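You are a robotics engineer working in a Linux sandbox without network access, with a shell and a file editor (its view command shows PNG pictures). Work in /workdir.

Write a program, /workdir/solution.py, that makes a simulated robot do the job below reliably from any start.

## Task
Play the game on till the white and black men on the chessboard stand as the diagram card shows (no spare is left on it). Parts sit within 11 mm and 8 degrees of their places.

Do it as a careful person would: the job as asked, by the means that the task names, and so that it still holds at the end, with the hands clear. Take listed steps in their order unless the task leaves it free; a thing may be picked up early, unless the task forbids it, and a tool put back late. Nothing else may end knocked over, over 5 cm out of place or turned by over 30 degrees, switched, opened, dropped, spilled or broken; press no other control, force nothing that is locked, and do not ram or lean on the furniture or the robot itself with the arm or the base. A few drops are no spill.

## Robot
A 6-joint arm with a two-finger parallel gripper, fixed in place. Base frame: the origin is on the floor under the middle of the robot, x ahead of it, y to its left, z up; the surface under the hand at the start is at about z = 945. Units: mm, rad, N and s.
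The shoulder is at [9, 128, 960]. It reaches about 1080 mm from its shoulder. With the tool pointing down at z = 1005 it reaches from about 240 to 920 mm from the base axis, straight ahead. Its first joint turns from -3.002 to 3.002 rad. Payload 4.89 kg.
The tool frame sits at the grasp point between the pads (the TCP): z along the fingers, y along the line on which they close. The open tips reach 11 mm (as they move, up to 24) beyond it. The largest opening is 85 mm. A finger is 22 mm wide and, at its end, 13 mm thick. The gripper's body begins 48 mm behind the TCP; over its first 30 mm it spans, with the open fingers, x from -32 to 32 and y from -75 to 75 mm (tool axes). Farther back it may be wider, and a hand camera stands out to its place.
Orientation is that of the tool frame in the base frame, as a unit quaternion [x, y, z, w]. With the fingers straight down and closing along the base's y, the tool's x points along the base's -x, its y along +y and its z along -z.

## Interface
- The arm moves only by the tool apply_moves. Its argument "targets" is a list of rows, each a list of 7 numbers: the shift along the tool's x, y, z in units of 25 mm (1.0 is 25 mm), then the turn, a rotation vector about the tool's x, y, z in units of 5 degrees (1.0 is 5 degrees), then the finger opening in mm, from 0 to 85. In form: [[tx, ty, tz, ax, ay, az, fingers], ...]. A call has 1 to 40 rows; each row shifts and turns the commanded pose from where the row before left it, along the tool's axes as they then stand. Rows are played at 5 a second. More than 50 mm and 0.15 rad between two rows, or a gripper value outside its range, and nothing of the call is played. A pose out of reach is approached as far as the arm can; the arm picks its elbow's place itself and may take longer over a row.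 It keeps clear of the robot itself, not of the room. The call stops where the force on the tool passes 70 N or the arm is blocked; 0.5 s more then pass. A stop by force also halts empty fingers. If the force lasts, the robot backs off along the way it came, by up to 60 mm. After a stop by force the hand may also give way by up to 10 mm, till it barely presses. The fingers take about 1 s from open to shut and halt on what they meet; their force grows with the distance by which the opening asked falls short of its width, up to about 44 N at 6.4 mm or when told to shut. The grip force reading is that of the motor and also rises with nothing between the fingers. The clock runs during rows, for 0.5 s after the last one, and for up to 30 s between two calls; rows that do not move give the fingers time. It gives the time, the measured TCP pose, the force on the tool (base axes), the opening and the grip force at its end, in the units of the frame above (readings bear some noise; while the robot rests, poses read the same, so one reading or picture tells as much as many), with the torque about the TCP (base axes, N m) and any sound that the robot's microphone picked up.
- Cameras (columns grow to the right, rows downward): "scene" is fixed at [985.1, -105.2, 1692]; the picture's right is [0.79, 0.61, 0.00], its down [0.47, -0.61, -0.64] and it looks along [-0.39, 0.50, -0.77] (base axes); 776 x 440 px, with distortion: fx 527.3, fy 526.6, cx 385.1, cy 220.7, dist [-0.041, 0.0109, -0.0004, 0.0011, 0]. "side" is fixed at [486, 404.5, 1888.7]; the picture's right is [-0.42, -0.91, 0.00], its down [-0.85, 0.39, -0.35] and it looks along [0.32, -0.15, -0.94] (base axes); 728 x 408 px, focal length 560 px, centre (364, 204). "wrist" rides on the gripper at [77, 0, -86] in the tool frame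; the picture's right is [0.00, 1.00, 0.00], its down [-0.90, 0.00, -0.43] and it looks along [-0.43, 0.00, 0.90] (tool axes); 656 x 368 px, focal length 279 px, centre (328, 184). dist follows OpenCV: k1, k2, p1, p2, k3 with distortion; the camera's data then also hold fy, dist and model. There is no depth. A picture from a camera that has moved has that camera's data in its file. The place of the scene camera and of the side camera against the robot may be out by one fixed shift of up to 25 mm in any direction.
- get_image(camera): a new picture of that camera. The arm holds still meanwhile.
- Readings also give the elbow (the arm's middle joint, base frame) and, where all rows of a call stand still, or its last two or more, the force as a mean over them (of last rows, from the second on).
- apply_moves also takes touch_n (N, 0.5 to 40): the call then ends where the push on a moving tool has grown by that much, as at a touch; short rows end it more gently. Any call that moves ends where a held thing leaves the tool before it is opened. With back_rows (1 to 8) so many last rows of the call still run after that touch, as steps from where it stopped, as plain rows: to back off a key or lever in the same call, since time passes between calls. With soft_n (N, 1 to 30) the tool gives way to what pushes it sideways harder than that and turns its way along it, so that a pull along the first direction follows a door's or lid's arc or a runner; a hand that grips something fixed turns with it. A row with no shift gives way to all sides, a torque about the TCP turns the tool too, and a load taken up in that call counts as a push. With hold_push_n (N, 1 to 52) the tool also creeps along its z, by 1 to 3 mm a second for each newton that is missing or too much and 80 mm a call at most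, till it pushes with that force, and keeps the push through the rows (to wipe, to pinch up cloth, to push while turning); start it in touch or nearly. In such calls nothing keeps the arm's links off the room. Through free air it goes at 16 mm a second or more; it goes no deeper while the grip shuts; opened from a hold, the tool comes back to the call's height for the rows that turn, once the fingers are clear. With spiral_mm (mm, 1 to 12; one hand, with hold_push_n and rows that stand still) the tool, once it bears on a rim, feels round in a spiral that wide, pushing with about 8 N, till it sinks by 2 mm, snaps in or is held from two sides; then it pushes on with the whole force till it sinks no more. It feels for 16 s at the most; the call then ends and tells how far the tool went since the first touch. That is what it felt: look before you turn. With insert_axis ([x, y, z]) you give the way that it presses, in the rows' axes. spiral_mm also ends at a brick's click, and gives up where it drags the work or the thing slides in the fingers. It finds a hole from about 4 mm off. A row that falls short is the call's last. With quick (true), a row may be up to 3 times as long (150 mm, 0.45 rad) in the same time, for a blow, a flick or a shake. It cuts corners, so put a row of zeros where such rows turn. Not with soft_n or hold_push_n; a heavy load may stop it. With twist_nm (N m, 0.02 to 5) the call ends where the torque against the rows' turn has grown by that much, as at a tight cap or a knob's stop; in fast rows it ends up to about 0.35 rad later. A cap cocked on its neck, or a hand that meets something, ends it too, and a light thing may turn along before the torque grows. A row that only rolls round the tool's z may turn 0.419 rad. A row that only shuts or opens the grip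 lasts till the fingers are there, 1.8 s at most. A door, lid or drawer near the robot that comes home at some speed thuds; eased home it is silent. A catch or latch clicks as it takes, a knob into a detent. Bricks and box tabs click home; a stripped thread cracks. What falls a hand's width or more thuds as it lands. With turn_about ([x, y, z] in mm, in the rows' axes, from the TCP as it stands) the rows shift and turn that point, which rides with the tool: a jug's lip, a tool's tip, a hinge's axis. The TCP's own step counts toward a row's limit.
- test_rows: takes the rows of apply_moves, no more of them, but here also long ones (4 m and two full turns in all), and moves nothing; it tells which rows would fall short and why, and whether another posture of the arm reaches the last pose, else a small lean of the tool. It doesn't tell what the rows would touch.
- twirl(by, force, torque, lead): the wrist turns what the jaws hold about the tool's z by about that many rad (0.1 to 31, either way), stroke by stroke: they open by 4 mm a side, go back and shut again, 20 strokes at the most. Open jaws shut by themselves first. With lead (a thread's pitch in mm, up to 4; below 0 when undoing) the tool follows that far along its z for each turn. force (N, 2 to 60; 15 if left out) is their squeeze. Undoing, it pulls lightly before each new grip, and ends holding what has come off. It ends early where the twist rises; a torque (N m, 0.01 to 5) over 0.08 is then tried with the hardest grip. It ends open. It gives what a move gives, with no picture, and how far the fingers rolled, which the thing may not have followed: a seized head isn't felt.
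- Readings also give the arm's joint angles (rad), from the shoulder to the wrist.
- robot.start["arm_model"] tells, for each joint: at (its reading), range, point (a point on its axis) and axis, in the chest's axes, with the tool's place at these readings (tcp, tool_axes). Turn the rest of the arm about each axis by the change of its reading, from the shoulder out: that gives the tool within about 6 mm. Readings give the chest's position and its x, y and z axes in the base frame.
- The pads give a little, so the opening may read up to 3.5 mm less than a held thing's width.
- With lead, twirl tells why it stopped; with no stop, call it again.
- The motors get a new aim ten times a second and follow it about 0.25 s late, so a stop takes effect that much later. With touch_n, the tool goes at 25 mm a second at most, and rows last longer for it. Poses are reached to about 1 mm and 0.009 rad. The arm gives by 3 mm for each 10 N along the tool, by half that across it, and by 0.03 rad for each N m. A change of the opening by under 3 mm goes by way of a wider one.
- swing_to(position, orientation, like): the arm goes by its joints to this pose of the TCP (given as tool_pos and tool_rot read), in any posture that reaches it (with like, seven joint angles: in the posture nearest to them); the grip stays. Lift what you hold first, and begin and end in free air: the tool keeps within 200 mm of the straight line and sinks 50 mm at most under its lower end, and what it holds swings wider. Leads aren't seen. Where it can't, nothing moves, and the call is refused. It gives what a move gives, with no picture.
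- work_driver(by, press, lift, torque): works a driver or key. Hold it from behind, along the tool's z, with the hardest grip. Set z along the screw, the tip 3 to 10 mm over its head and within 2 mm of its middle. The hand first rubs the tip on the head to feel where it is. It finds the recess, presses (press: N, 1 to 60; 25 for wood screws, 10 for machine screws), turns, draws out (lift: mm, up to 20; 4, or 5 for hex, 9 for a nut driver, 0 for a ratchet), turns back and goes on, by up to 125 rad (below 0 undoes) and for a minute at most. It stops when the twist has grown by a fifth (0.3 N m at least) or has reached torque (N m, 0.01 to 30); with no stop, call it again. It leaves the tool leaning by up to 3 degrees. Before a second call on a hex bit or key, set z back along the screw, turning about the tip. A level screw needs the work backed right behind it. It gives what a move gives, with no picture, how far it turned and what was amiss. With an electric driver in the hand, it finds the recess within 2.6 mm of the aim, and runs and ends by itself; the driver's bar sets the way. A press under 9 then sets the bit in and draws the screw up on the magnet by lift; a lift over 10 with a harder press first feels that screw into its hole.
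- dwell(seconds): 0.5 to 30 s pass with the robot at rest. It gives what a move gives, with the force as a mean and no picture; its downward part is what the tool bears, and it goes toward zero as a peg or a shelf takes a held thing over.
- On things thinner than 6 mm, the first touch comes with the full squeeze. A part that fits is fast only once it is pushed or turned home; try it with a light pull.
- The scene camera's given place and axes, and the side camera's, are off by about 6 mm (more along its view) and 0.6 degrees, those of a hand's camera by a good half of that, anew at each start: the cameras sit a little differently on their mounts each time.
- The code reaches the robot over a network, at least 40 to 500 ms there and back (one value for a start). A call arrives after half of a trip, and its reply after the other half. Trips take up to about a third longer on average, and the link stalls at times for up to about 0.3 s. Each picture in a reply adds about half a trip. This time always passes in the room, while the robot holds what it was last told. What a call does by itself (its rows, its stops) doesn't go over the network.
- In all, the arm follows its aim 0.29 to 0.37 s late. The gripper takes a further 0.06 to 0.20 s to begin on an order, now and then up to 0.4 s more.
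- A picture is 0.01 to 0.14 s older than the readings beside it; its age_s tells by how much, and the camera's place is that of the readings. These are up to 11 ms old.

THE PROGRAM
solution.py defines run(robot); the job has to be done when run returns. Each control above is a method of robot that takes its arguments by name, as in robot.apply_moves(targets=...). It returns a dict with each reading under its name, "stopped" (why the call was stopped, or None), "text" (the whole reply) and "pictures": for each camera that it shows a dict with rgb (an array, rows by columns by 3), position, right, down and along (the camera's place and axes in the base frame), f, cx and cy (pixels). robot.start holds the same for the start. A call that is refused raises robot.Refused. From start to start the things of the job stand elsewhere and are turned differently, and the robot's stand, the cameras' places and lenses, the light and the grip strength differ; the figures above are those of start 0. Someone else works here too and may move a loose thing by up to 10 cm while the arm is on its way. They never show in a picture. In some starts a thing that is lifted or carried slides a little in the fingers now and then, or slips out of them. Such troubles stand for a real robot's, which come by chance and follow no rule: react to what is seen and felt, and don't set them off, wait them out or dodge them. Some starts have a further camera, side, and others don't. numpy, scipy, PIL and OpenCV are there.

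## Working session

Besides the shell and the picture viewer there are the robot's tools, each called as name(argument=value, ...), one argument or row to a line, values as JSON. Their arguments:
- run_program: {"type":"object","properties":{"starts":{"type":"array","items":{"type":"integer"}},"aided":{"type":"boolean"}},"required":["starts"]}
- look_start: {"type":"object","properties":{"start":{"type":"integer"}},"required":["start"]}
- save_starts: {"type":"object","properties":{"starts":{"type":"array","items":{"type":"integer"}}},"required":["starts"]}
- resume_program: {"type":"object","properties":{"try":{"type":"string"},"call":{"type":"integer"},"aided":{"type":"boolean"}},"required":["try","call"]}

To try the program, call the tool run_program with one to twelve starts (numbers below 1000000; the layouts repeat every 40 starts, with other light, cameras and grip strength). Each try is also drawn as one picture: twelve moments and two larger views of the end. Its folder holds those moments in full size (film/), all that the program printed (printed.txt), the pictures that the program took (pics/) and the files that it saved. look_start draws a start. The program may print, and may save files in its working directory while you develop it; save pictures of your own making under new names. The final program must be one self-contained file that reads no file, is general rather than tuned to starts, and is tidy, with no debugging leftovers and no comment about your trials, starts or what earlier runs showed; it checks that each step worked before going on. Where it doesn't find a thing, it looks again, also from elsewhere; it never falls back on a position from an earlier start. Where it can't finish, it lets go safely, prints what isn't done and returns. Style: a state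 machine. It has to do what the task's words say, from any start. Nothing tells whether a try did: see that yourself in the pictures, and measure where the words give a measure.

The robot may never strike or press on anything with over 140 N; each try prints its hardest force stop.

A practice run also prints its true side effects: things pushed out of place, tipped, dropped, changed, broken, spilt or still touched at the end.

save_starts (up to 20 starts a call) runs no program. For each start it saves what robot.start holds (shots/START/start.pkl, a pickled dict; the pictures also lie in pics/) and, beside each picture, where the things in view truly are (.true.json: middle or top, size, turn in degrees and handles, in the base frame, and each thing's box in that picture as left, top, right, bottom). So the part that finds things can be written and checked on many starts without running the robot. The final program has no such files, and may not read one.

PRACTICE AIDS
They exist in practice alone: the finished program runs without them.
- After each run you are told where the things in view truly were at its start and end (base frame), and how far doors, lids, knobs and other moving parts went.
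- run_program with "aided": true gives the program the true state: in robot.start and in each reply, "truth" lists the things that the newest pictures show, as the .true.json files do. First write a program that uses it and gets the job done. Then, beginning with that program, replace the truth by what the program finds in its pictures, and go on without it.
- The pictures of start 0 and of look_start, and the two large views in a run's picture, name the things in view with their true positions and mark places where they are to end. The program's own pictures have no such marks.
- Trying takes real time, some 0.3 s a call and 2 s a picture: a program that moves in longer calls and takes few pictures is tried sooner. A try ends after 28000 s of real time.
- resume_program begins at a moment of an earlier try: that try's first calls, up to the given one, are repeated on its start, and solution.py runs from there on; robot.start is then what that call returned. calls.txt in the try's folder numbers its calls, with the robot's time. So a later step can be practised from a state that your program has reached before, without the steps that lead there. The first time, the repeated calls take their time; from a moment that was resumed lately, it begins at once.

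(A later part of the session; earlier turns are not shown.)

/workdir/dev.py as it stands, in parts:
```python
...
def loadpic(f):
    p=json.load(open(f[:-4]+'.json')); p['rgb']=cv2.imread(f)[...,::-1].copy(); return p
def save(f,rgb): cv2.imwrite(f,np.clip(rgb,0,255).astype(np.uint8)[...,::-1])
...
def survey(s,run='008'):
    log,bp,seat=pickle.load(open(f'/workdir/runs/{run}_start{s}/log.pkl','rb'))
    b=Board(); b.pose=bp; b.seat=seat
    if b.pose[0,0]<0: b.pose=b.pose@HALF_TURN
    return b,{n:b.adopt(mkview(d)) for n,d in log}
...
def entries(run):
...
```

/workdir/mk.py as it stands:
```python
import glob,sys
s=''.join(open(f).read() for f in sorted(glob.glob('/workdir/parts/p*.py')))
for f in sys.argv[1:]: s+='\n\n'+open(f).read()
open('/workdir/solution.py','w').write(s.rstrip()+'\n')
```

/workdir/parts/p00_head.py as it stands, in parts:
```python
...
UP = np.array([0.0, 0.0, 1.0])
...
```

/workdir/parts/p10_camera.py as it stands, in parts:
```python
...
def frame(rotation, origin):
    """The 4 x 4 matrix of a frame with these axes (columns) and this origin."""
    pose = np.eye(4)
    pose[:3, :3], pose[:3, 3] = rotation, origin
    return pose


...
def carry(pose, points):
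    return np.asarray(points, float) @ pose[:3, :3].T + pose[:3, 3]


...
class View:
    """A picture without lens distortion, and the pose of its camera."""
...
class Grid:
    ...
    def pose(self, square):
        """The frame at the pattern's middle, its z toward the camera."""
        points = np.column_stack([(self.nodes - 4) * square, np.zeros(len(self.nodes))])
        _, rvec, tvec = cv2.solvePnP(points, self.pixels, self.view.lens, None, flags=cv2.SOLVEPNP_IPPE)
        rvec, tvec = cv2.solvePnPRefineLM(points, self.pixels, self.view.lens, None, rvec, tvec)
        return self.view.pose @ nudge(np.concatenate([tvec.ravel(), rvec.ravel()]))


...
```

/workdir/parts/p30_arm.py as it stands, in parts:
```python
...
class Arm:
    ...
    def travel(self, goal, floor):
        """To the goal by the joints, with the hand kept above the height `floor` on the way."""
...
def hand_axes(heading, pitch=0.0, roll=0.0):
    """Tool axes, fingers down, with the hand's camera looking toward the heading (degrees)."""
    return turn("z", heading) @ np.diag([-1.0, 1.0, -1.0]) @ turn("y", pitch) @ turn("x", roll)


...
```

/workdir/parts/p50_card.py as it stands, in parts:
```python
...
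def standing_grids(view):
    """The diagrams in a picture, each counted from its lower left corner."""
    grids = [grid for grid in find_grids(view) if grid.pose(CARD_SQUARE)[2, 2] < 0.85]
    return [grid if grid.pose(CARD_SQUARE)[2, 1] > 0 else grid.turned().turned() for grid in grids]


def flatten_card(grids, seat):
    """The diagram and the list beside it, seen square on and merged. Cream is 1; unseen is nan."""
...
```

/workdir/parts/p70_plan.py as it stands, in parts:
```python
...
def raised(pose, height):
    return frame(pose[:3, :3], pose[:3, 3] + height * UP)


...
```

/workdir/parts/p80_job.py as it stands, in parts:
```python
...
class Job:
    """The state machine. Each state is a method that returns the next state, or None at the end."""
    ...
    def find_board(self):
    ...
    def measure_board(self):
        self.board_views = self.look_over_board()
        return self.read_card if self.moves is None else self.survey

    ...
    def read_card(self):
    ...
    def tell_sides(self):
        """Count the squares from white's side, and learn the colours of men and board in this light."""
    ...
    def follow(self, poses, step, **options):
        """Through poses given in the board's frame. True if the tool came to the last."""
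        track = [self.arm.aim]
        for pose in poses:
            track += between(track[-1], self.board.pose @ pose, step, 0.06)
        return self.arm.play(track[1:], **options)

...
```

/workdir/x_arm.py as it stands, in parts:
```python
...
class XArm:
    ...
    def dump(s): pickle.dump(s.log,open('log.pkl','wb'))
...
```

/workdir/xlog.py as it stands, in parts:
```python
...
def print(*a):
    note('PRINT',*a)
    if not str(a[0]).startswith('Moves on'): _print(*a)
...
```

View /workdir/v/m.png

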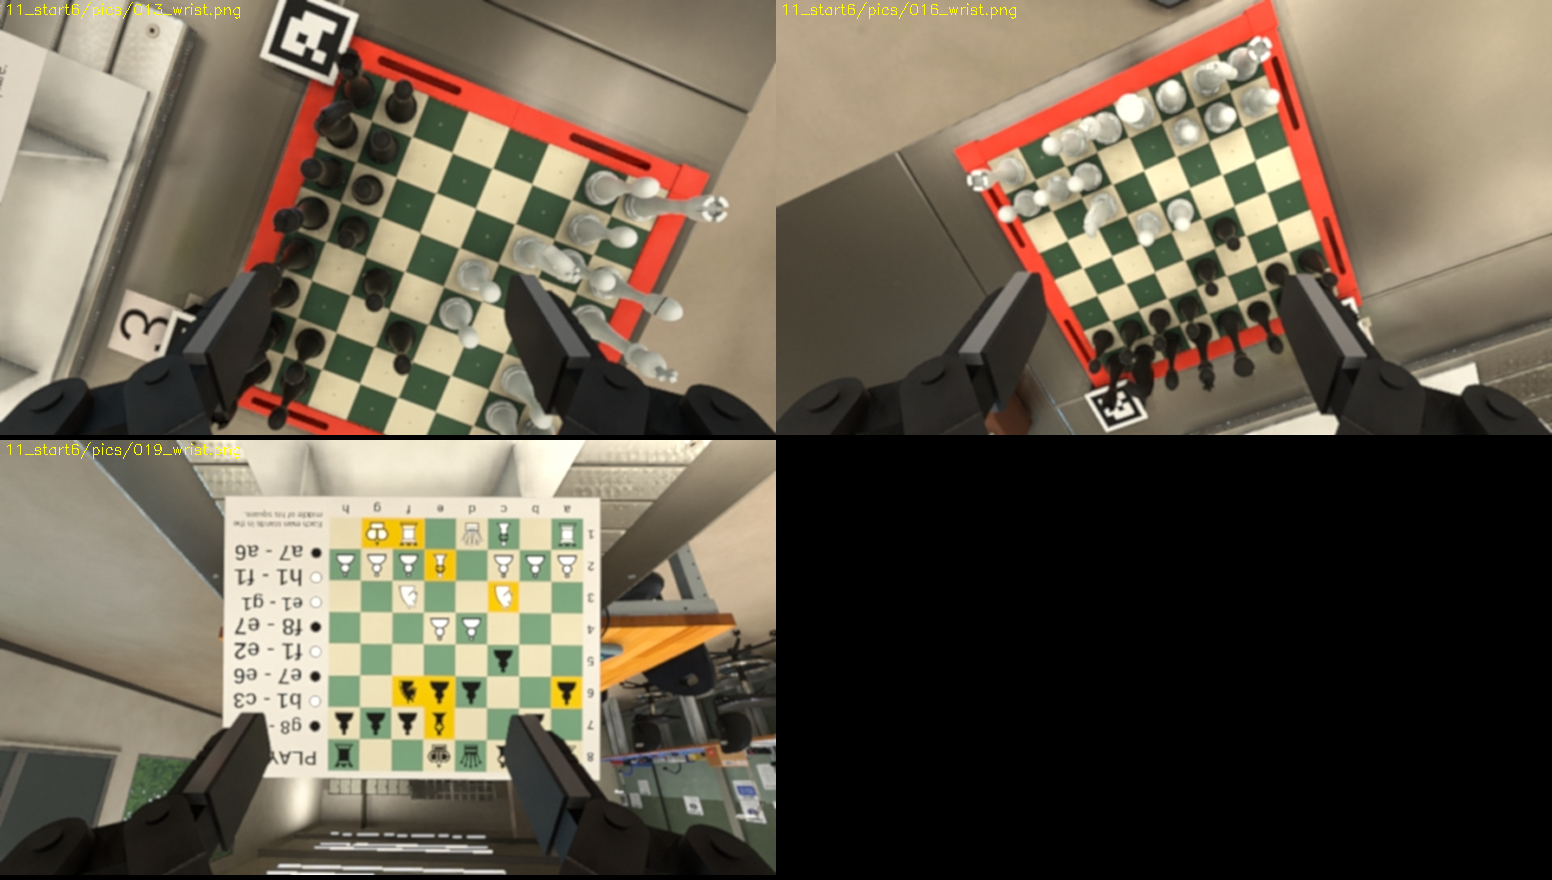

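```bash
cd /workdir && cat > t7.py <<'E'
exec(open('dev.py').read())
es,pal=entries('011_start6'); b=es[0][2]; eye=np.linalg.inv(es[0][1].tool)@es[0][1].given; gs=[]
for n in ('019','021'):
    v=View(loadpic(f'runs/011_start6/pics/{n}_wrist.png')); v.tool=v.given@np.linalg.inv(eye); v.gap=85; gs+=standing_grids(v)[:1]
f=flatten_card(gs,b.seat); fl=pickle.load(open('v/flat.pkl','rb')); fl[6]=f; pickle.dump(fl,open('v/flat.pkl','wb'))
inks=np.zeros((384,384))
for j in range(8):
  for i in range(8):
    c=f[j*48:j*48+48,i*48:i*48+48]; gr=np.median(c[6:30,[3,4,43,44]],axis=(0,1)); inks[j*48:j*48+48,i*48:i*48+48]=np.abs(c-gr).max(-1)>0.14
save('v/m.png',cv2.resize(np.hstack([f*200,np.dstack([inks*255]*3)]),None,fx=1.4,fy=1.4))
E
python t7.py; cat > x4.py <<'E'
def run(robot):
    job=Job(robot); job.find_board(); job.measure_board(); job.read_card(); job.tell_sides(); job.survey()
    arm=job.arm; q=[m for m in job.men if m.square==(3,0)][0]
    for opening,heading,offs in ((25,0,(28,33,38,42,46,50,55)),(25,90,(12,16,20,24))):
      for off in offs:
        arm.opening=opening
        if heading==0: p=q.foot+[0,-(off+10.8),0]
        else: p=q.foot+[-22,-(off+10.8),0]
        top=frame(hand_axes(heading),p+[0,0,125]); arm.travel(job.board.pose@top,job.floor-20)
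        ok=job.follow([raised(top,-(125-45))],2,touch_n=2)
        T=np.linalg.inv(job.board.pose)@arm.pose
        print(heading,off,'no touch' if ok else 'touch',np.round(carry(np.linalg.inv(T),q.foot+86*UP),1),arm.gap)
        job.follow([top],20)
E
python mk.py x4.py
```

```text
(no output)
```

View /workdir/v/m.png

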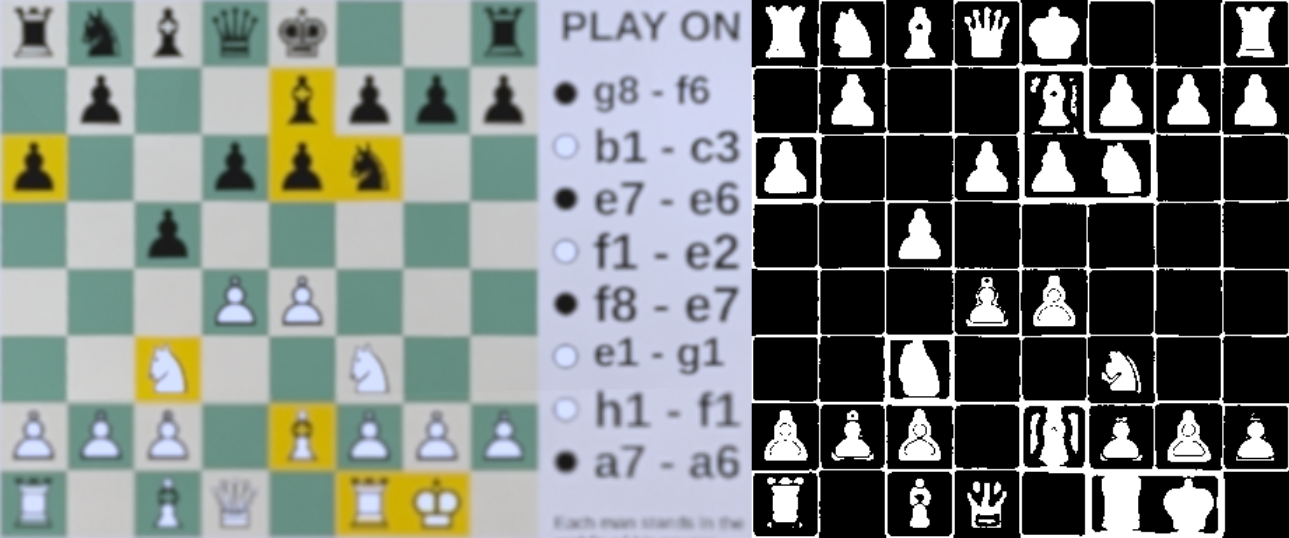

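run_program(
  starts=[10],
)

```text
start 10: the program ran to its end; ended at 168 s after 50 calls; force stops 0; side effects: none; picture: runs/012_start10/film.png
truly, at the start (base frame, mm): chess rook middle [517.0, 78.0, 999.0], turned -163.0 degrees; chess knight middle [543.0, 53.0, 1001.0], turned 105.0 degrees; chess bishop middle [574.0, 23.0, 1002.0], turned 136.0 degrees; chess queen middle [601.0, -3.0, 1006.0], turned -141.0 degrees; chess king middle [629.0, -29.0, 1011.0], turned -92.0 degrees; chess bishop middle [658.0, -58.0, 1002.0], turned 36.0 degrees; chess rook middle [713.0, -111.0, 999.0], turned -115.0 degrees; chess pawn middle [544.0, 107.0, 993.0], turned -119.0 degrees; chess pawn middle [573.0, 78.0, 993.0], turned 139.0 degrees; chess pawn middle [601.0, 52.0, 993.0], turned -47.0 degrees; chess pawn middle [686.0, -31.0, 993.0], turned 146.0 degrees; chess pawn middle [712.0, -57.0, 993.0], turned 45.0 degrees; chess pawn middle [741.0, -84.0, 993.0], turned -180.0 degrees; chess knight middle [714.0, -2.0, 1001.0], turned 15.0 degrees; chess pawn middle [684.0, 81.0, 993.0], turned -71.0 degrees; chess pawn middle [711.0, 53.0, 993.0], turned 13.0 degrees
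truly, at the end (base frame, mm): chess rook middle [517.0, 78.0, 999.0], turned -163.0 degrees; chess knight middle [543.0, 53.0, 1001.0], turned 105.0 degrees; chess bishop middle [574.0, 23.0, 1002.0], turned 136.0 degrees; chess queen middle [601.0, -3.0, 1006.0], turned -141.0 degrees; chess king middle [629.0, -29.0, 1011.0], turned -92.0 degrees; chess bishop middle [658.0, -58.0, 1002.0], turned 36.0 degrees; chess rook middle [713.0, -111.0, 999.0], turned -115.0 degrees; chess pawn middle [544.0, 107.0, 993.0], turned -119.0 degrees; chess pawn middle [573.0, 78.0, 993.0], turned 139.0 degrees; chess pawn middle [601.0, 52.0, 993.0], turned -47.0 degrees; chess pawn middle [686.0, -31.0, 993.0], turned 146.0 degrees; chess pawn middle [712.0, -57.0, 993.0], turned 45.0 degrees; chess pawn middle [741.0, -84.0, 993.0], turned -180.0 degrees; chess knight middle [714.0, -2.0, 1001.0], turned 15.0 degrees; chess pawn middle [684.0, 81.0, 993.0], turned -71.0 degrees; chess pawn middle [711.0, 53.0, 993.0], turned 13.0 degrees
Moves on the card: g8-f6, b1-c3, e7-e6, f1-e2, f8-e7, e1-g1, h1-f1, a7-a6
0 28 touch [ -0.5  38.6 -10.4] 24.3
0 33 touch [ -0.2  43.8 -10.2] 24.6
0 38 touch [ -0.7  48.4 -10.1] 25.0
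0 42 touch [ -0.2  53.2 -10.2] 24.8
0 46 touch [ -0.3  56.6 -10.7] 24.4
0 50 no touch [  0.2  60.9 -40.5] 24.1
0 55 no touch [ -0.3  65.6 -41.7] 24.1
90 12 touch [-22.6 -22.1 -16.8] 24.1
90 16 touch [-26.7 -22.2 -17.5] 24.1
90 20 no touch [-30.9 -22.6 -41.6] 24.1
90 24 no touch [-35.1 -21.8 -40.8] 24.1
```

```bash
cd /workdir && ls && wc -l parts/* && cat parts/p00_head.py parts/p10_camera.py parts/p20_men.py
```

```text
cal003.pkl
dev.py
mk.py
mont.py
parts
pics
runs
shots
solution.py
start0
t1.py
t2.py
t3.py
t4.py
t5.py
t6.py
t7.py
v
x1.py
x2.py
x3.py
x4.py
x_arm.py
xlog.py
   27 parts/p00_head.py
  228 parts/p10_camera.py
   90 parts/p20_men.py
  155 parts/p30_arm.py
   46 parts/p40_board.py
  133 parts/p50_card.py
  228 parts/p60_see.py
  136 parts/p70_plan.py
  245 parts/p80_job.py
 1288 total
import itertools
from collections import Counter
from dataclasses import dataclass

import cv2
import numpy as np
from PIL import Image, ImageDraw, ImageFont
from scipy.ndimage import gaussian_filter
from scipy.optimize import least_squares, linear_sum_assignment
from scipy.spatial import cKDTree
from scipy.spatial.transform import Rotation


UP = np.array([0.0, 0.0, 1.0])
SQUARE = 39.05          # side of a square of the board, mm
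RIM = 22.0              # width of the board's red rim, mm
BOARD_THICKNESS = 18.0  # height of the board's face above the table, mm
CARD_SQUARE = 30.5      # side of a square of the diagram, mm
SAFE_HEIGHT = 120.0     # the hand travels at least this far above the board, mm
IN_PLACE = 5.0          # a man this near the middle of his square is left there, mm
# Outermost points of the fingers, the body and the camera, in the tool frame.
HAND_CORNERS = np.array([(x, side * y, z) for side in (1, -1) for x, y, z in [
    (11, 14, 25), (-11, 14, 25), (11, 56, 12), (-11, 56, 12), (14, 76, -33), (-14, 76, -33),
    (100, 25, -72), (100, 25, -125), (-68, 25, -78), (-68, 25, -125)]], float)
HALF_TURN = np.diag([-1.0, -1.0, 1.0, 1.0])


# ---------------------------------------------------------------- geometry

def unit(v):
    return np.asarray(v, float) / np.linalg.norm(v)


def frame(rotation, origin):
    """The 4 x 4 matrix of a frame with these axes (columns) and this origin."""
    pose = np.eye(4)
    pose[:3, :3], pose[:3, 3] = rotation, origin
    return pose


def turn(axis, degrees):
    return Rotation.from_euler(axis, degrees, degrees=True).as_matrix()


def nudge(six):
    """A frame from a shift (mm) and a rotation vector (rad)."""
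    return frame(Rotation.from_rotvec(six[3:]).as_matrix(), six[:3])


def carry(pose, points):
    return np.asarray(points, float) @ pose[:3, :3].T + pose[:3, 3]


def angle_between(a, b):
    """The turn, in rad, that takes one frame's axes to the other's."""
    return Rotation.from_matrix(a[:3, :3].T @ b[:3, :3]).magnitude()


def warp(homography, points):
    points = np.asarray(points, float)
    out = points @ homography[:, :2].T + homography[:, 2]
    return out[..., :2] / out[..., 2:]


def sample(image, points):
    """Bilinear samples at pixel places (..., 2); the border is repeated."""
    points = np.asarray(points, np.float32)
    flat = points.reshape(-1, 2)
    padded = np.zeros((-(-len(flat) // 1024) * 1024, 2), np.float32)
    padded[:len(flat)] = flat
    out = cv2.remap(image, padded.reshape(-1, 1024, 2), None, cv2.INTER_LINEAR,
                    borderMode=cv2.BORDER_REPLICATE)
    return out.reshape(len(padded), -1)[:len(flat)].reshape(points.shape[:-1] + image.shape[2:])


class View:
    """A picture without lens distortion, and the pose of its camera."""

    def __init__(self, picture):
        self.lens = np.array([[picture["f"], 0, picture["cx"] - 0.5],
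                              [0, picture.get("fy", picture["f"]), picture["cy"] - 0.5],
                              [0, 0, 1.0]])
        rgb = np.ascontiguousarray(picture["rgb"])
        if picture.get("dist") is not None:
            rgb = cv2.undistort(rgb, self.lens, np.asarray(picture["dist"], float))
        self.rgb = rgb.astype(np.float32)
        self.size = np.array(rgb.shape[1::-1])
        axes = np.column_stack([picture[k] for k in ("right", "down", "along")])
        self.given = frame(Rotation.from_matrix(axes).as_matrix(), picture["position"])
        self.pose = self.given.copy()

    def project(self, points, pose=None):
        pose = self.pose if pose is None else pose
        local = (np.asarray(points, float) - pose[:3, 3]) @ pose[:3, :3]
        return (local[..., :2] / np.maximum(local[..., 2:], 1.0) * self.lens[[0, 1], [0, 1]]
                + self.lens[:2, 2])

    def rays(self, pixels):
        flat = (np.asarray(pixels, float) - self.lens[:2, 2]) / self.lens[[0, 1], [0, 1]]
        return flat @ self.pose[:3, :2].T + self.pose[:3, 2]

    def on_level(self, pixels, height):
        """Where these pixels' rays meet the level plane at this height."""
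        rays = self.rays(pixels)
        reach = (height - self.pose[2, 3]) / np.minimum(rays[..., 2:], -1e-3)
        return self.pose[:3, 3] + rays * reach

    def holds(self, pixels, margin=0):
        return np.all((pixels >= margin) & (pixels <= self.size - 1 - margin), axis=-1)


# ---------------------------------------------------------------- chequered grids

def find_crossings(view, sigma=1.4):
    """Pixels where four squares meet, clearest first, and the brightness curvature at each."""
    level = cv2.GaussianBlur(view.rgb[..., 0], (0, 0), sigma)
    gy, gx = np.gradient(level)
    (gxy, gxx), gyy = np.gradient(gx), np.gradient(gy, axis=0)
    saddle = np.sqrt(np.maximum(gxy ** 2 - gxx * gyy, 0)) * sigma ** 2 / (level + 15)
    rows, cols = np.nonzero((saddle == cv2.dilate(saddle, np.ones((5, 5)))) & (saddle > 0.03))
    points = np.column_stack([cols, rows]).astype(float)
    start, slopes = points.copy(), np.dstack([gx, gy, gxx, gxy, gyy])
    if len(points) == 0:
        return points, np.zeros((0, 2, 2))
    for _ in range(4):
        x, y, xx, xy, yy = sample(slopes, points).T
        det = np.minimum(xx * yy - xy ** 2, -1e-6)
        points -= np.clip(np.column_stack([yy * x - xy * y, xx * y - xy * x]) / det[:, None], -1, 1)
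    around = np.arange(16) * np.pi / 8
    ring = sample(level, points[:, None] + 2.2 * sigma * np.column_stack([np.cos(around), np.sin(around)]))
    even = (ring[:, :8] + ring[:, 8:]).std(axis=1)
    odd = np.sqrt(((ring[:, :8] - ring[:, 8:]) ** 2).mean(axis=1))
    good = ((odd < 0.35 * even) & (np.abs(xx + yy) < 0.7 * np.hypot(xx - yy, 2 * xy))
            & (np.abs(points - start).max(axis=1) < 1.6) & view.holds(points, 5))
    order = [k for k in np.argsort(-saddle[rows, cols]) if good[k]]
    return points[order], np.column_stack([xx, xy, xy, yy]).reshape(-1, 2, 2)[order]


def grow_lattice(points, bends, seed):
    """The crossings on one chequered lattice with the seed, as {(i, j): index}."""
    offsets = points - points[seed]
    lengths = np.linalg.norm(offsets, axis=1)
    opposite = (np.einsum("kab,ab->k", bends, bends[seed]) < 0) & (lengths > 6)
    (falling, rising), axes = np.linalg.eigh(bends[seed])
    steps = []
    for side in (1, -1):
        edge = unit(axes @ [np.sqrt(rising), side * np.sqrt(-falling)])
        inline = np.nonzero(opposite & (np.abs(offsets @ edge) > 0.96 * lengths))[0]
        if len(inline) == 0:
            return {}
        steps.append(offsets[inline[np.argmin(lengths[inline])]])
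    if np.linalg.det(steps) < 0:
        steps.reverse()
    if np.linalg.det(steps) < 30:
        return {}
    mapping = np.vstack([np.column_stack([*steps, points[seed]]), [0, 0, 1]])
    polarity = np.sign(steps[0] @ bends[seed] @ steps[1])
    tree, nodes = cKDTree(points), {(0, 0): seed}
    for reach in (1, 1, 1, 1, 2, 2, 2, 3):
        near = np.array(sorted({(i + a, j + b) for i, j in nodes
                                for a in range(-reach, reach + 1) for b in range(-reach, reach + 1)}))
        found = tree.query(np.nan_to_num(warp(mapping, near)))[1]
        miss = np.linalg.norm(warp(np.linalg.inv(mapping), points[found]) - near, axis=1)
        local = warp(mapping, near[:, None] + 0.1 * np.eye(2)) - warp(mapping, near[:, None])
        bend = local @ bends[found] @ local.transpose(0, 2, 1)
        cross = bend[:, 0, 1] * polarity * (1 - 2 * (near.sum(axis=1) % 2))
        hit = (miss < (0.16 if len(nodes) < 8 else 0.08)) & (cross > 0.4 * np.linalg.norm(bend, axis=(1, 2)))
        nodes = {tuple(node): k for node, k in zip(near[hit], found[hit])}
        grid = np.column_stack([near[hit], np.ones(hit.sum())])
        if len(nodes) < 4 or np.linalg.matrix_rank(grid) < 3:
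            return {}
        mapping = np.vstack([np.linalg.lstsq(grid, points[found[hit]], rcond=None)[0].T, [0, 0, 1]])
        if len(nodes) >= 8:
            fitted = cv2.findHomography(near[hit].astype(float), points[found[hit]])[0]
            mapping = mapping if fitted is None else fitted
        if abs(np.linalg.det(mapping)) < 1e-6:
            return {}
    return nodes


def log_colour(rgb):
    """Brightness and two colour differences (green - red, green - blue), on a log scale."""
    r, g, b = np.moveaxis(np.log(np.asarray(rgb, np.float32) + 12), -1, 0)
    return np.stack([g, g - r, g - b], axis=-1)


class Grid:
    """An 8 x 8 green and cream pattern in a picture. The mapping takes squares to pixels."""

    def __init__(self, view, nodes, pixels, dark, light):
        self.view, self.nodes, self.pixels, self.dark, self.light = view, nodes, pixels, dark, light
        self.mapping = cv2.findHomography(nodes, pixels)[0]

    def turned(self):
        """The same pattern, counted from its next corner."""
        nodes = np.column_stack([self.nodes[:, 1], 8 - self.nodes[:, 0]])
        return Grid(self.view, nodes, self.pixels, self.dark, self.light)

    def pose(self, square):
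        """The frame at the pattern's middle, its z toward the camera."""
        points = np.column_stack([(self.nodes - 4) * square, np.zeros(len(self.nodes))])
        _, rvec, tvec = cv2.solvePnP(points, self.pixels, self.view.lens, None, flags=cv2.SOLVEPNP_IPPE)
        rvec, tvec = cv2.solvePnPRefineLM(points, self.pixels, self.view.lens, None, rvec, tvec)
        return self.view.pose @ nudge(np.concatenate([tvec.ravel(), rvec.ravel()]))


def frame_lattice(view, nodes, pixels):
    """The Grid, with a dark first square, to which these crossings belong, or None."""
    mapping = cv2.findHomography(nodes, pixels)[0]
    if mapping is None or np.ptp(nodes, axis=0).min() < 2:
        return None
    colours = log_colour(view.rgb)
    corners = np.array([[1, 1], [-1, -1], [1, -1], [-1, 1]]) * 0.17
    beside = sample(colours, warp(mapping, nodes[:, None] + corners))
    parity = np.floor(nodes[:, None] + corners).sum(axis=-1) % 2
    tones = [np.median(beside[parity == k], axis=0) for k in (0, 1)]
    dark = int(tones[1][0] < tones[0][0])
    if tones[dark][1] - tones[1 - dark][1] < 0.1:
        return None
    low = np.median(nodes, axis=0).astype(int) - 8
    cells = np.dstack(np.mgrid[:16, :16]) + low
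    within = np.dstack(np.meshgrid(*[np.linspace(0.1, 0.9, 7)] * 2)).reshape(-1, 2)
    spots = warp(mapping, cells[:, :, None] + within)
    expected = np.array(tones)[cells.sum(axis=-1) % 2][:, :, None]
    seen, inside = sample(colours, spots), view.holds(spots)
    alike = (np.linalg.norm((seen - expected) / [0.4, 0.1, 0.1], axis=-1) < 1.2) & inside
    red = (seen[..., 1] < tones[1 - dark][1] - 0.6) & inside
    weight = np.where(cells.sum(axis=-1) % 2 == dark, 1.0, 0.4)
    merit = weight * np.minimum(alike.mean(axis=-1) + 0.1 * (~inside).mean(axis=-1), 0.3) - red.mean(axis=-1)
    totals = np.lib.stride_tricks.sliding_window_view(merit, (8, 8)).sum(axis=(2, 3))
    first = low + np.unravel_index(np.argmax(totals), totals.shape)
    nodes = nodes - first
    inner = np.all((nodes >= 1) & (nodes <= 7), axis=1)
    if inner.sum() < 9:
        return None
    grid = Grid(view, nodes[inner][:, ::-1].copy(), pixels[inner], tones[dark], tones[1 - dark])
    if grid.mapping is None:
        return None
    return grid if first.sum() % 2 == dark else grid.turned()


def find_grids(view):
    """All green and cream chequered patterns in a picture, the best seen first."""
    points, bends = find_crossings(view)
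    lattices = [grow_lattice(points, bends, seed) for seed in range(min(len(points), 80))]
    grids, used = [], set()
    for nodes in sorted(lattices, key=len, reverse=True):
        if len(nodes) >= 9 and used.isdisjoint(nodes.values()):
            grid = frame_lattice(view, np.array(list(nodes), float), points[list(nodes.values())])
            if grid is not None:
                grids.append(grid)
                used.update(nodes.values())
    return grids


# ---------------------------------------------------------------- the men's shapes

def turned_shape(foot, outline):
    rings = [(0, foot), (4, foot), (5, foot - 2), (8, foot - 2), (9, foot - 4)] + outline
    return [(z, r, r, r) for z, r in rings]


# Level rings from the foot up: height, reach to the front, to the back and to each side (mm).
RINGS = {
    "pawn": turned_shape(14.7, [(20, 8), (30, 5.3), (38, 4), (43, 4.2), (49, 7), (53, 7.5), (57, 6), (60, 2)]),
    "rook": turned_shape(15, [(20, 8.3), (30, 6.6), (40, 5.4), (53, 5.5), (59, 9), (71, 9)]),
    "bishop": turned_shape(15, [(20, 8.2), (30, 6), (40, 4.6), (53, 4.7), (57, 6.5), (64, 7.8), (69, 8),
                                (75, 6), (79, 1.5)]),
    "queen": turned_shape(16, [(20, 9.3), (30, 7.2), (45, 5.1), (65, 4.8), (69, 7), (75, 8), (82, 10.8),
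                               (86, 10.8)]),
    "king": turned_shape(16, [(20, 9.2), (30, 7), (42, 5.6), (59, 5.8), (64.5, 9), (68, 7.2), (75, 8.8),
                              (80, 8.8), (85, 3.5), (89, 2.5), (92, 4.5), (97, 2)]),
    "knight": turned_shape(15, []) + [(18, 12, 11.5, 9), (28, 14, 15, 8), (38, 14.5, 15, 7.5), (45, 12, 15, 7),
                                      (51, 8, 15, 6.5), (54, 18, 15, 6.5), (58, 20, 14.5, 6.5),
                                      (65, 15, 14, 6.5), (71, 9, 12, 5.5), (76, 2, 5, 4)],
}
HEIGHT = {kind: rings[-1][0] for kind, rings in RINGS.items()}


def ring_points(rings, count=14):
    z, front, back, side = np.array(rings, float).T[..., None]
    around = np.arange(count) * 2 * np.pi / count
    x = (front - back) / 2 + (front + back) / 2 * np.cos(around)
    return np.dstack([x, side * np.sin(around), z + 0 * around])


MESH = {kind: ring_points(rings) for kind, rings in RINGS.items()}


def skin_points(rings):
    """Points all over a man, about 3 mm apart."""
    table = np.array(rings, float)
    levels = np.unique(np.concatenate([table[:, 0], np.arange(0, table[-1, 0], 4.0)]))
    fine = np.column_stack([np.interp(levels, table[:, 0], column) for column in table.T])
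    lids = [(z, f * k, b * k, s * k) for z, f, b, s in table[[0, -1]] for k in (0.3, 0.65)]
    return ring_points(np.vstack([fine, lids]), 20).reshape(-1, 3)


SKIN = {kind: skin_points(rings) for kind, rings in RINGS.items()}


def resting_poses(kind):
    """The ways a man may rest on level ground: standing, or lying with his head in any direction."""
    z, _, _, side = np.array(RINGS[kind], float).T
    dip = np.degrees(np.arctan(np.min((side[1] - side[5:]) / (z[5:] - z[1]))))
    poses = [np.eye(4)]
    for roll, heading in itertools.product((90, -90) if kind == "knight" else (90,), range(0, 360, 20)):
        axes = turn("z", heading) @ turn("y", 90 + dip) @ turn("z", roll)
        poses.append(frame(axes, [0, 0, -(SKIN[kind] @ axes[2]).min()]))
    return poses


def tip_reach(opening):
    """How far the fingertips reach beyond the TCP at this opening."""
    return np.sqrt(57.5 ** 2 - (opening / 2 - 5.7) ** 2) - 33.0


def hand_parts(narrow, wide):
    """Boxes round the hand, open between two widths: half width in x, span in y, reach along z."""
    inner, outer, tip = narrow / 2, wide / 2, tip_reach(narrow)
    return np.array([(11, inner, outer + 13.5, tip), (14, inner, outer + 21, tip - 37),
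                     (14, inner, outer + 30, tip - 42), (14, inner, min(outer + 38, 76), tip - 57),
                     (20, inner, outer + 14, tip - 60), (14, inner, min(outer + 47, 76), tip - 72),
                     (32, 0, 45, -47), (45, 0, 76, -70), (100, 0, 25, -72)])


def hand_clearance(points, narrow, wide):
    """Least distance from points (tool frame) to the space that the hand sweeps, coming along its z."""
    parts = hand_parts(narrow, wide)
    x, y, z = np.abs(points[..., 0, None]), np.abs(points[..., 1, None]), points[..., 2, None]
    gaps = np.stack([x - parts[:, 0], np.maximum(parts[:, 1] - y, y - parts[:, 2]), z - parts[:, 3]])
    distance = np.linalg.norm(np.maximum(gaps, 0), axis=0) + np.minimum(gaps.max(axis=0), 0)
    return distance.min(axis=(-1, -2), initial=50.0)


def finger_mask(view, seat):
    """The pixels of a picture of the hand's camera that the fingers may hide."""
    mask = np.zeros(view.rgb.shape[:2], np.uint8)
    eye = np.linalg.inv(view.tool) @ view.given @ seat
    for (half, inner, outer, reach), side in itertools.product(hand_parts(view.gap, view.gap)[:6], (1, -1)):
        corners = list(itertools.product((-half, half), (side * inner, side * outer), (reach, -65)))
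        cv2.fillConvexPoly(mask, cv2.convexHull(view.project(corners, eye).astype(np.int32)), 1)
    return cv2.dilate(mask, np.ones((9, 9))) > 0
```

```bash
cd /workdir && cat parts/p30_arm.py parts/p40_board.py
```

```text
# ---------------------------------------------------------------- the arm

class Kinematics:
    """The arm's chain, to tell beforehand which poses it reaches in its present posture."""

    def __init__(self, start):
        model = start["arm_model"]
        self.chest = frame(np.array(start["chest axes"], float).T, start["chest position"])
        self.at, self.limits = np.array(model["at"]), np.array(model["range"])
        self.moving = np.nonzero(np.ptp(self.limits, axis=1) > 0)[0]
        self.points, self.axes = np.array(model["point"]), np.array(model["axis"])
        self.cross = [np.cross(np.eye(3), axis) for axis in self.axes]
        self.tool = frame(np.array(model["tool_axes"], float).T, model["tcp"])

    def forward(self, angles):
        """The tool's pose, and a point on each joint's axis and its direction."""
        pose, points, axes = self.chest, [], []
        for k in self.moving:
            points.append(carry(pose, self.points[k]))
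            axes.append(pose[:3, :3] @ self.axes[k])
            angle, cross = angles[k] - self.at[k], self.cross[k]
            rotation = np.eye(3) + np.sin(angle) * cross + (1 - np.cos(angle)) * cross @ cross
            pose = pose @ frame(rotation, self.points[k] - rotation @ self.points[k])
        return pose @ self.tool, np.array(points), np.array(axes)

    def solve(self, goal):
        """Joint angles for the pose, well inside their ranges, or None."""
        angles = self.at.copy()
        low, high = self.limits[self.moving].T + np.array([[0.25], [-0.25]])
        roll_range, low[-1], high[-1] = high[-1], -np.inf, np.inf
        for _ in range(40):
            pose, points, axes = self.forward(angles)
            shift = goal[:3, 3] - pose[:3, 3]
            twist = cv2.Rodrigues(goal[:3, :3] @ pose[:3, :3].T)[0].ravel()
            error = np.concatenate([shift, 200 * twist])
            if np.linalg.norm(error) < 0.5:
                angles[-1] = (angles[-1] + np.pi) % (2 * np.pi) - np.pi
                return angles if abs(angles[-1]) < roll_range else None
            slopes = np.hstack([np.cross(axes, pose[:3, 3] - points), 200 * axes]).T
            step = np.linalg.solve(slopes.T @ slopes + 25 * np.eye(len(axes)), slopes.T @ error)
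            step *= min(1.0, 0.5 / np.abs(step).max())
            moved = np.clip(angles[self.moving] + step, low, high)
            if np.abs(moved - angles[self.moving]).max() < 1e-4:
                break
            angles[self.moving] = moved
        return None

    def within_reach(self, pose, pivot, most=40):
        """The pose, leant back toward the robot about the pivot as little as reach demands, or None."""
        level_axis = unit(np.cross([pivot[0], pivot[1], 0], UP))
        for lean in range(0, most + 1, 2):
            rotation = Rotation.from_rotvec(level_axis * np.radians(lean)).as_matrix()
            leant = frame(rotation, pivot - rotation @ pivot) @ pose
            if self.solve(leant) is not None:
                return leant
        return None


class Setback(Exception):
    """A step did not go as planned."""


class BoardMissing(Setback):
    """The board is not where it was thought to be."""


class Arm:
    """Moves the tool through poses in the base frame and keeps the newest readings."""

    def __init__(self, robot):
        self.robot, self.chain = robot, Kinematics(robot.start)
        self.note(robot.start)
        self.aim, self.opening = self.pose.copy(), min(self.gap, 85.0)

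    def note(self, reply):
        self.pose = frame(Rotation.from_quat(reply["tool_rot"]).as_matrix(), reply["tool_pos"])
        self.gap, self.angles = reply["finger_gap"], np.array(reply["joint angles"])
        self.stopped = reply["stopped"]

    def play(self, poses, **options):
        """One row for each pose. True if the tool came to the last."""
        for first in range(0, len(poses), 40):
            track = [self.aim] + poses[first:first + 40]
            steps = [np.linalg.inv(a) @ b for a, b in zip(track, track[1:])]
            rows = [[*step[:3, 3] / 25, *Rotation.from_matrix(step[:3, :3]).as_rotvec(degrees=True) / 5,
                     self.opening] for step in steps]
            self.note(self.robot.apply_moves(targets=np.array(rows).tolist(), **options))
            if self.stopped or not is_near(self.pose, track[-1], 6, 0.04):
                self.resume_from(track)
                return False
            self.aim = track[-1].copy()
            self.aim[:3, 3] += 0.15 * (self.pose - self.aim)[:3, 3]
        return True

    def resume_from(self, track):
        """After a stop the commanded pose lies on the track, or else where the tool is."""
        fine = [pose for a, b in zip(track, track[1:]) for pose in between(a, b, 0.3, 0.01)]
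        nearest = min(fine, key=lambda pose: np.linalg.norm((pose - self.pose)[:3, 3]))
        self.aim = nearest if is_near(nearest, self.pose, 2.5, 0.015) else self.pose.copy()

    def glide(self, goal, step=30, **options):
        """Straight to the goal, `step` mm a row. True if it got there."""
        return self.play(between(self.aim, goal, step, 0.1), **options)

    def travel(self, goal, floor):
        """To the goal by the joints, with the hand kept above the height `floor` on the way."""
        end = self.chain.solve(goal)
        if end is None:
            raise Setback("a pose is out of reach")
        count = 2 + int(np.abs(end - self.angles).max() / 0.1)
        floor = min(floor, lowest_point(self.aim), lowest_point(goal))
        track = [self.aim]
        for share in np.arange(1, count) / count:
            pose = self.chain.forward(self.angles + share * (end - self.angles))[0]
            pose[2, 3] += max(0.0, floor - lowest_point(pose))
            track += between(track[-1], pose, 45, 0.14)
        if not self.play(track[1:] + between(track[-1], goal, 20, 0.07) + [goal]):
            raise Setback(f"the arm was held up on its way ({self.stopped})")

    def set_fingers(self, opening):
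        self.opening = float(opening)
        self.play([self.aim] * 3)

    def view(self, camera="wrist"):
        view = View(self.robot.get_image(camera=camera)["pictures"][camera])
        view.tool, view.gap = self.pose.copy(), self.gap
        return view


def is_near(a, b, mm, rad):
    return np.linalg.norm((a - b)[:3, 3]) < mm and angle_between(a, b) < rad


def between(start, goal, mm, rad):
    """Poses in even steps of at most that size, ending on the goal."""
    twist = Rotation.from_matrix(start[:3, :3].T @ goal[:3, :3]).as_rotvec()
    shift = (goal - start)[:3, 3]
    count = max(1, int(np.ceil(max(np.linalg.norm(shift) / mm, np.linalg.norm(twist) / rad))))
    return [frame(start[:3, :3] @ cv2.Rodrigues(twist * share)[0], start[:3, 3] + shift * share)
            for share in np.arange(1, count + 1) / count]


def lowest_point(pose):
    return carry(pose, HAND_CORNERS)[:, 2].min()


def hand_axes(heading, pitch=0.0, roll=0.0):
    """Tool axes, fingers down, with the hand's camera looking toward the heading (degrees)."""
    return turn("z", heading) @ np.diag([-1.0, 1.0, -1.0]) @ turn("y", pitch) @ turn("x", roll)


def bearing(vector):
    return np.degrees(np.arctan2(vector[1], vector[0]))


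# ---------------------------------------------------------------- the board

def level(pose):
    return frame(turn("z", bearing(pose[:3, 0])), pose[:3, 3])


def lying_grids(view):
    return [grid for grid in find_grids(view) if grid.pose(SQUARE)[2, 2] > 0.95]


class Board:
    """The board's frame (x along the ranks, y along the files) and the true seat of the hand's camera."""

    def __init__(self):
        self.pose, self.seat = np.eye(4), np.eye(4)

    def camera(self, view):
        return np.linalg.inv(self.pose) @ view.given @ self.seat

    def adopt(self, view):
        """Refer a picture of the hand's camera to the board's frame."""
        view.pose = self.camera(view)
        return view

    def move_to(self, grids):
        """Take the place on which most of these sightings agree."""
        poses = [level(grid.pose(SQUARE)) for grid in grids]
        poses = [pose @ HALF_TURN if pose[:3, 0] @ self.pose[:3, 0] < 0 else pose for pose in poses]
        self.pose = max(poses, key=lambda a: sum(
            len(grid.nodes) for b, grid in zip(poses, grids) if is_near(a, b, 18, 0.1)))

    def calibrate(self, grids):
        """Fit the board's place and the camera's seat to the crossings. Gives the miss in pixels."""
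        nodes = [np.round(self.adopt(grid.view).on_level(grid.pixels, 0) / SQUARE) * SQUARE for grid in grids]
        rough = self.pose

        def misses(x):
            self.pose, self.seat = rough @ nudge([*x[:3], 0, 0, x[3]]), nudge(x[4:])
            seen = [(grid.view.project(points, self.camera(grid.view)) - grid.pixels).ravel()
                    for grid, points in zip(grids, nodes)]
            return np.concatenate(seen + [x[4:7] / 30, x[7:] * 10])

        best = least_squares(misses, np.zeros(10), loss="soft_l1", f_scale=0.3, x_scale="jac").x
        return np.median(np.abs(misses(best)))
```

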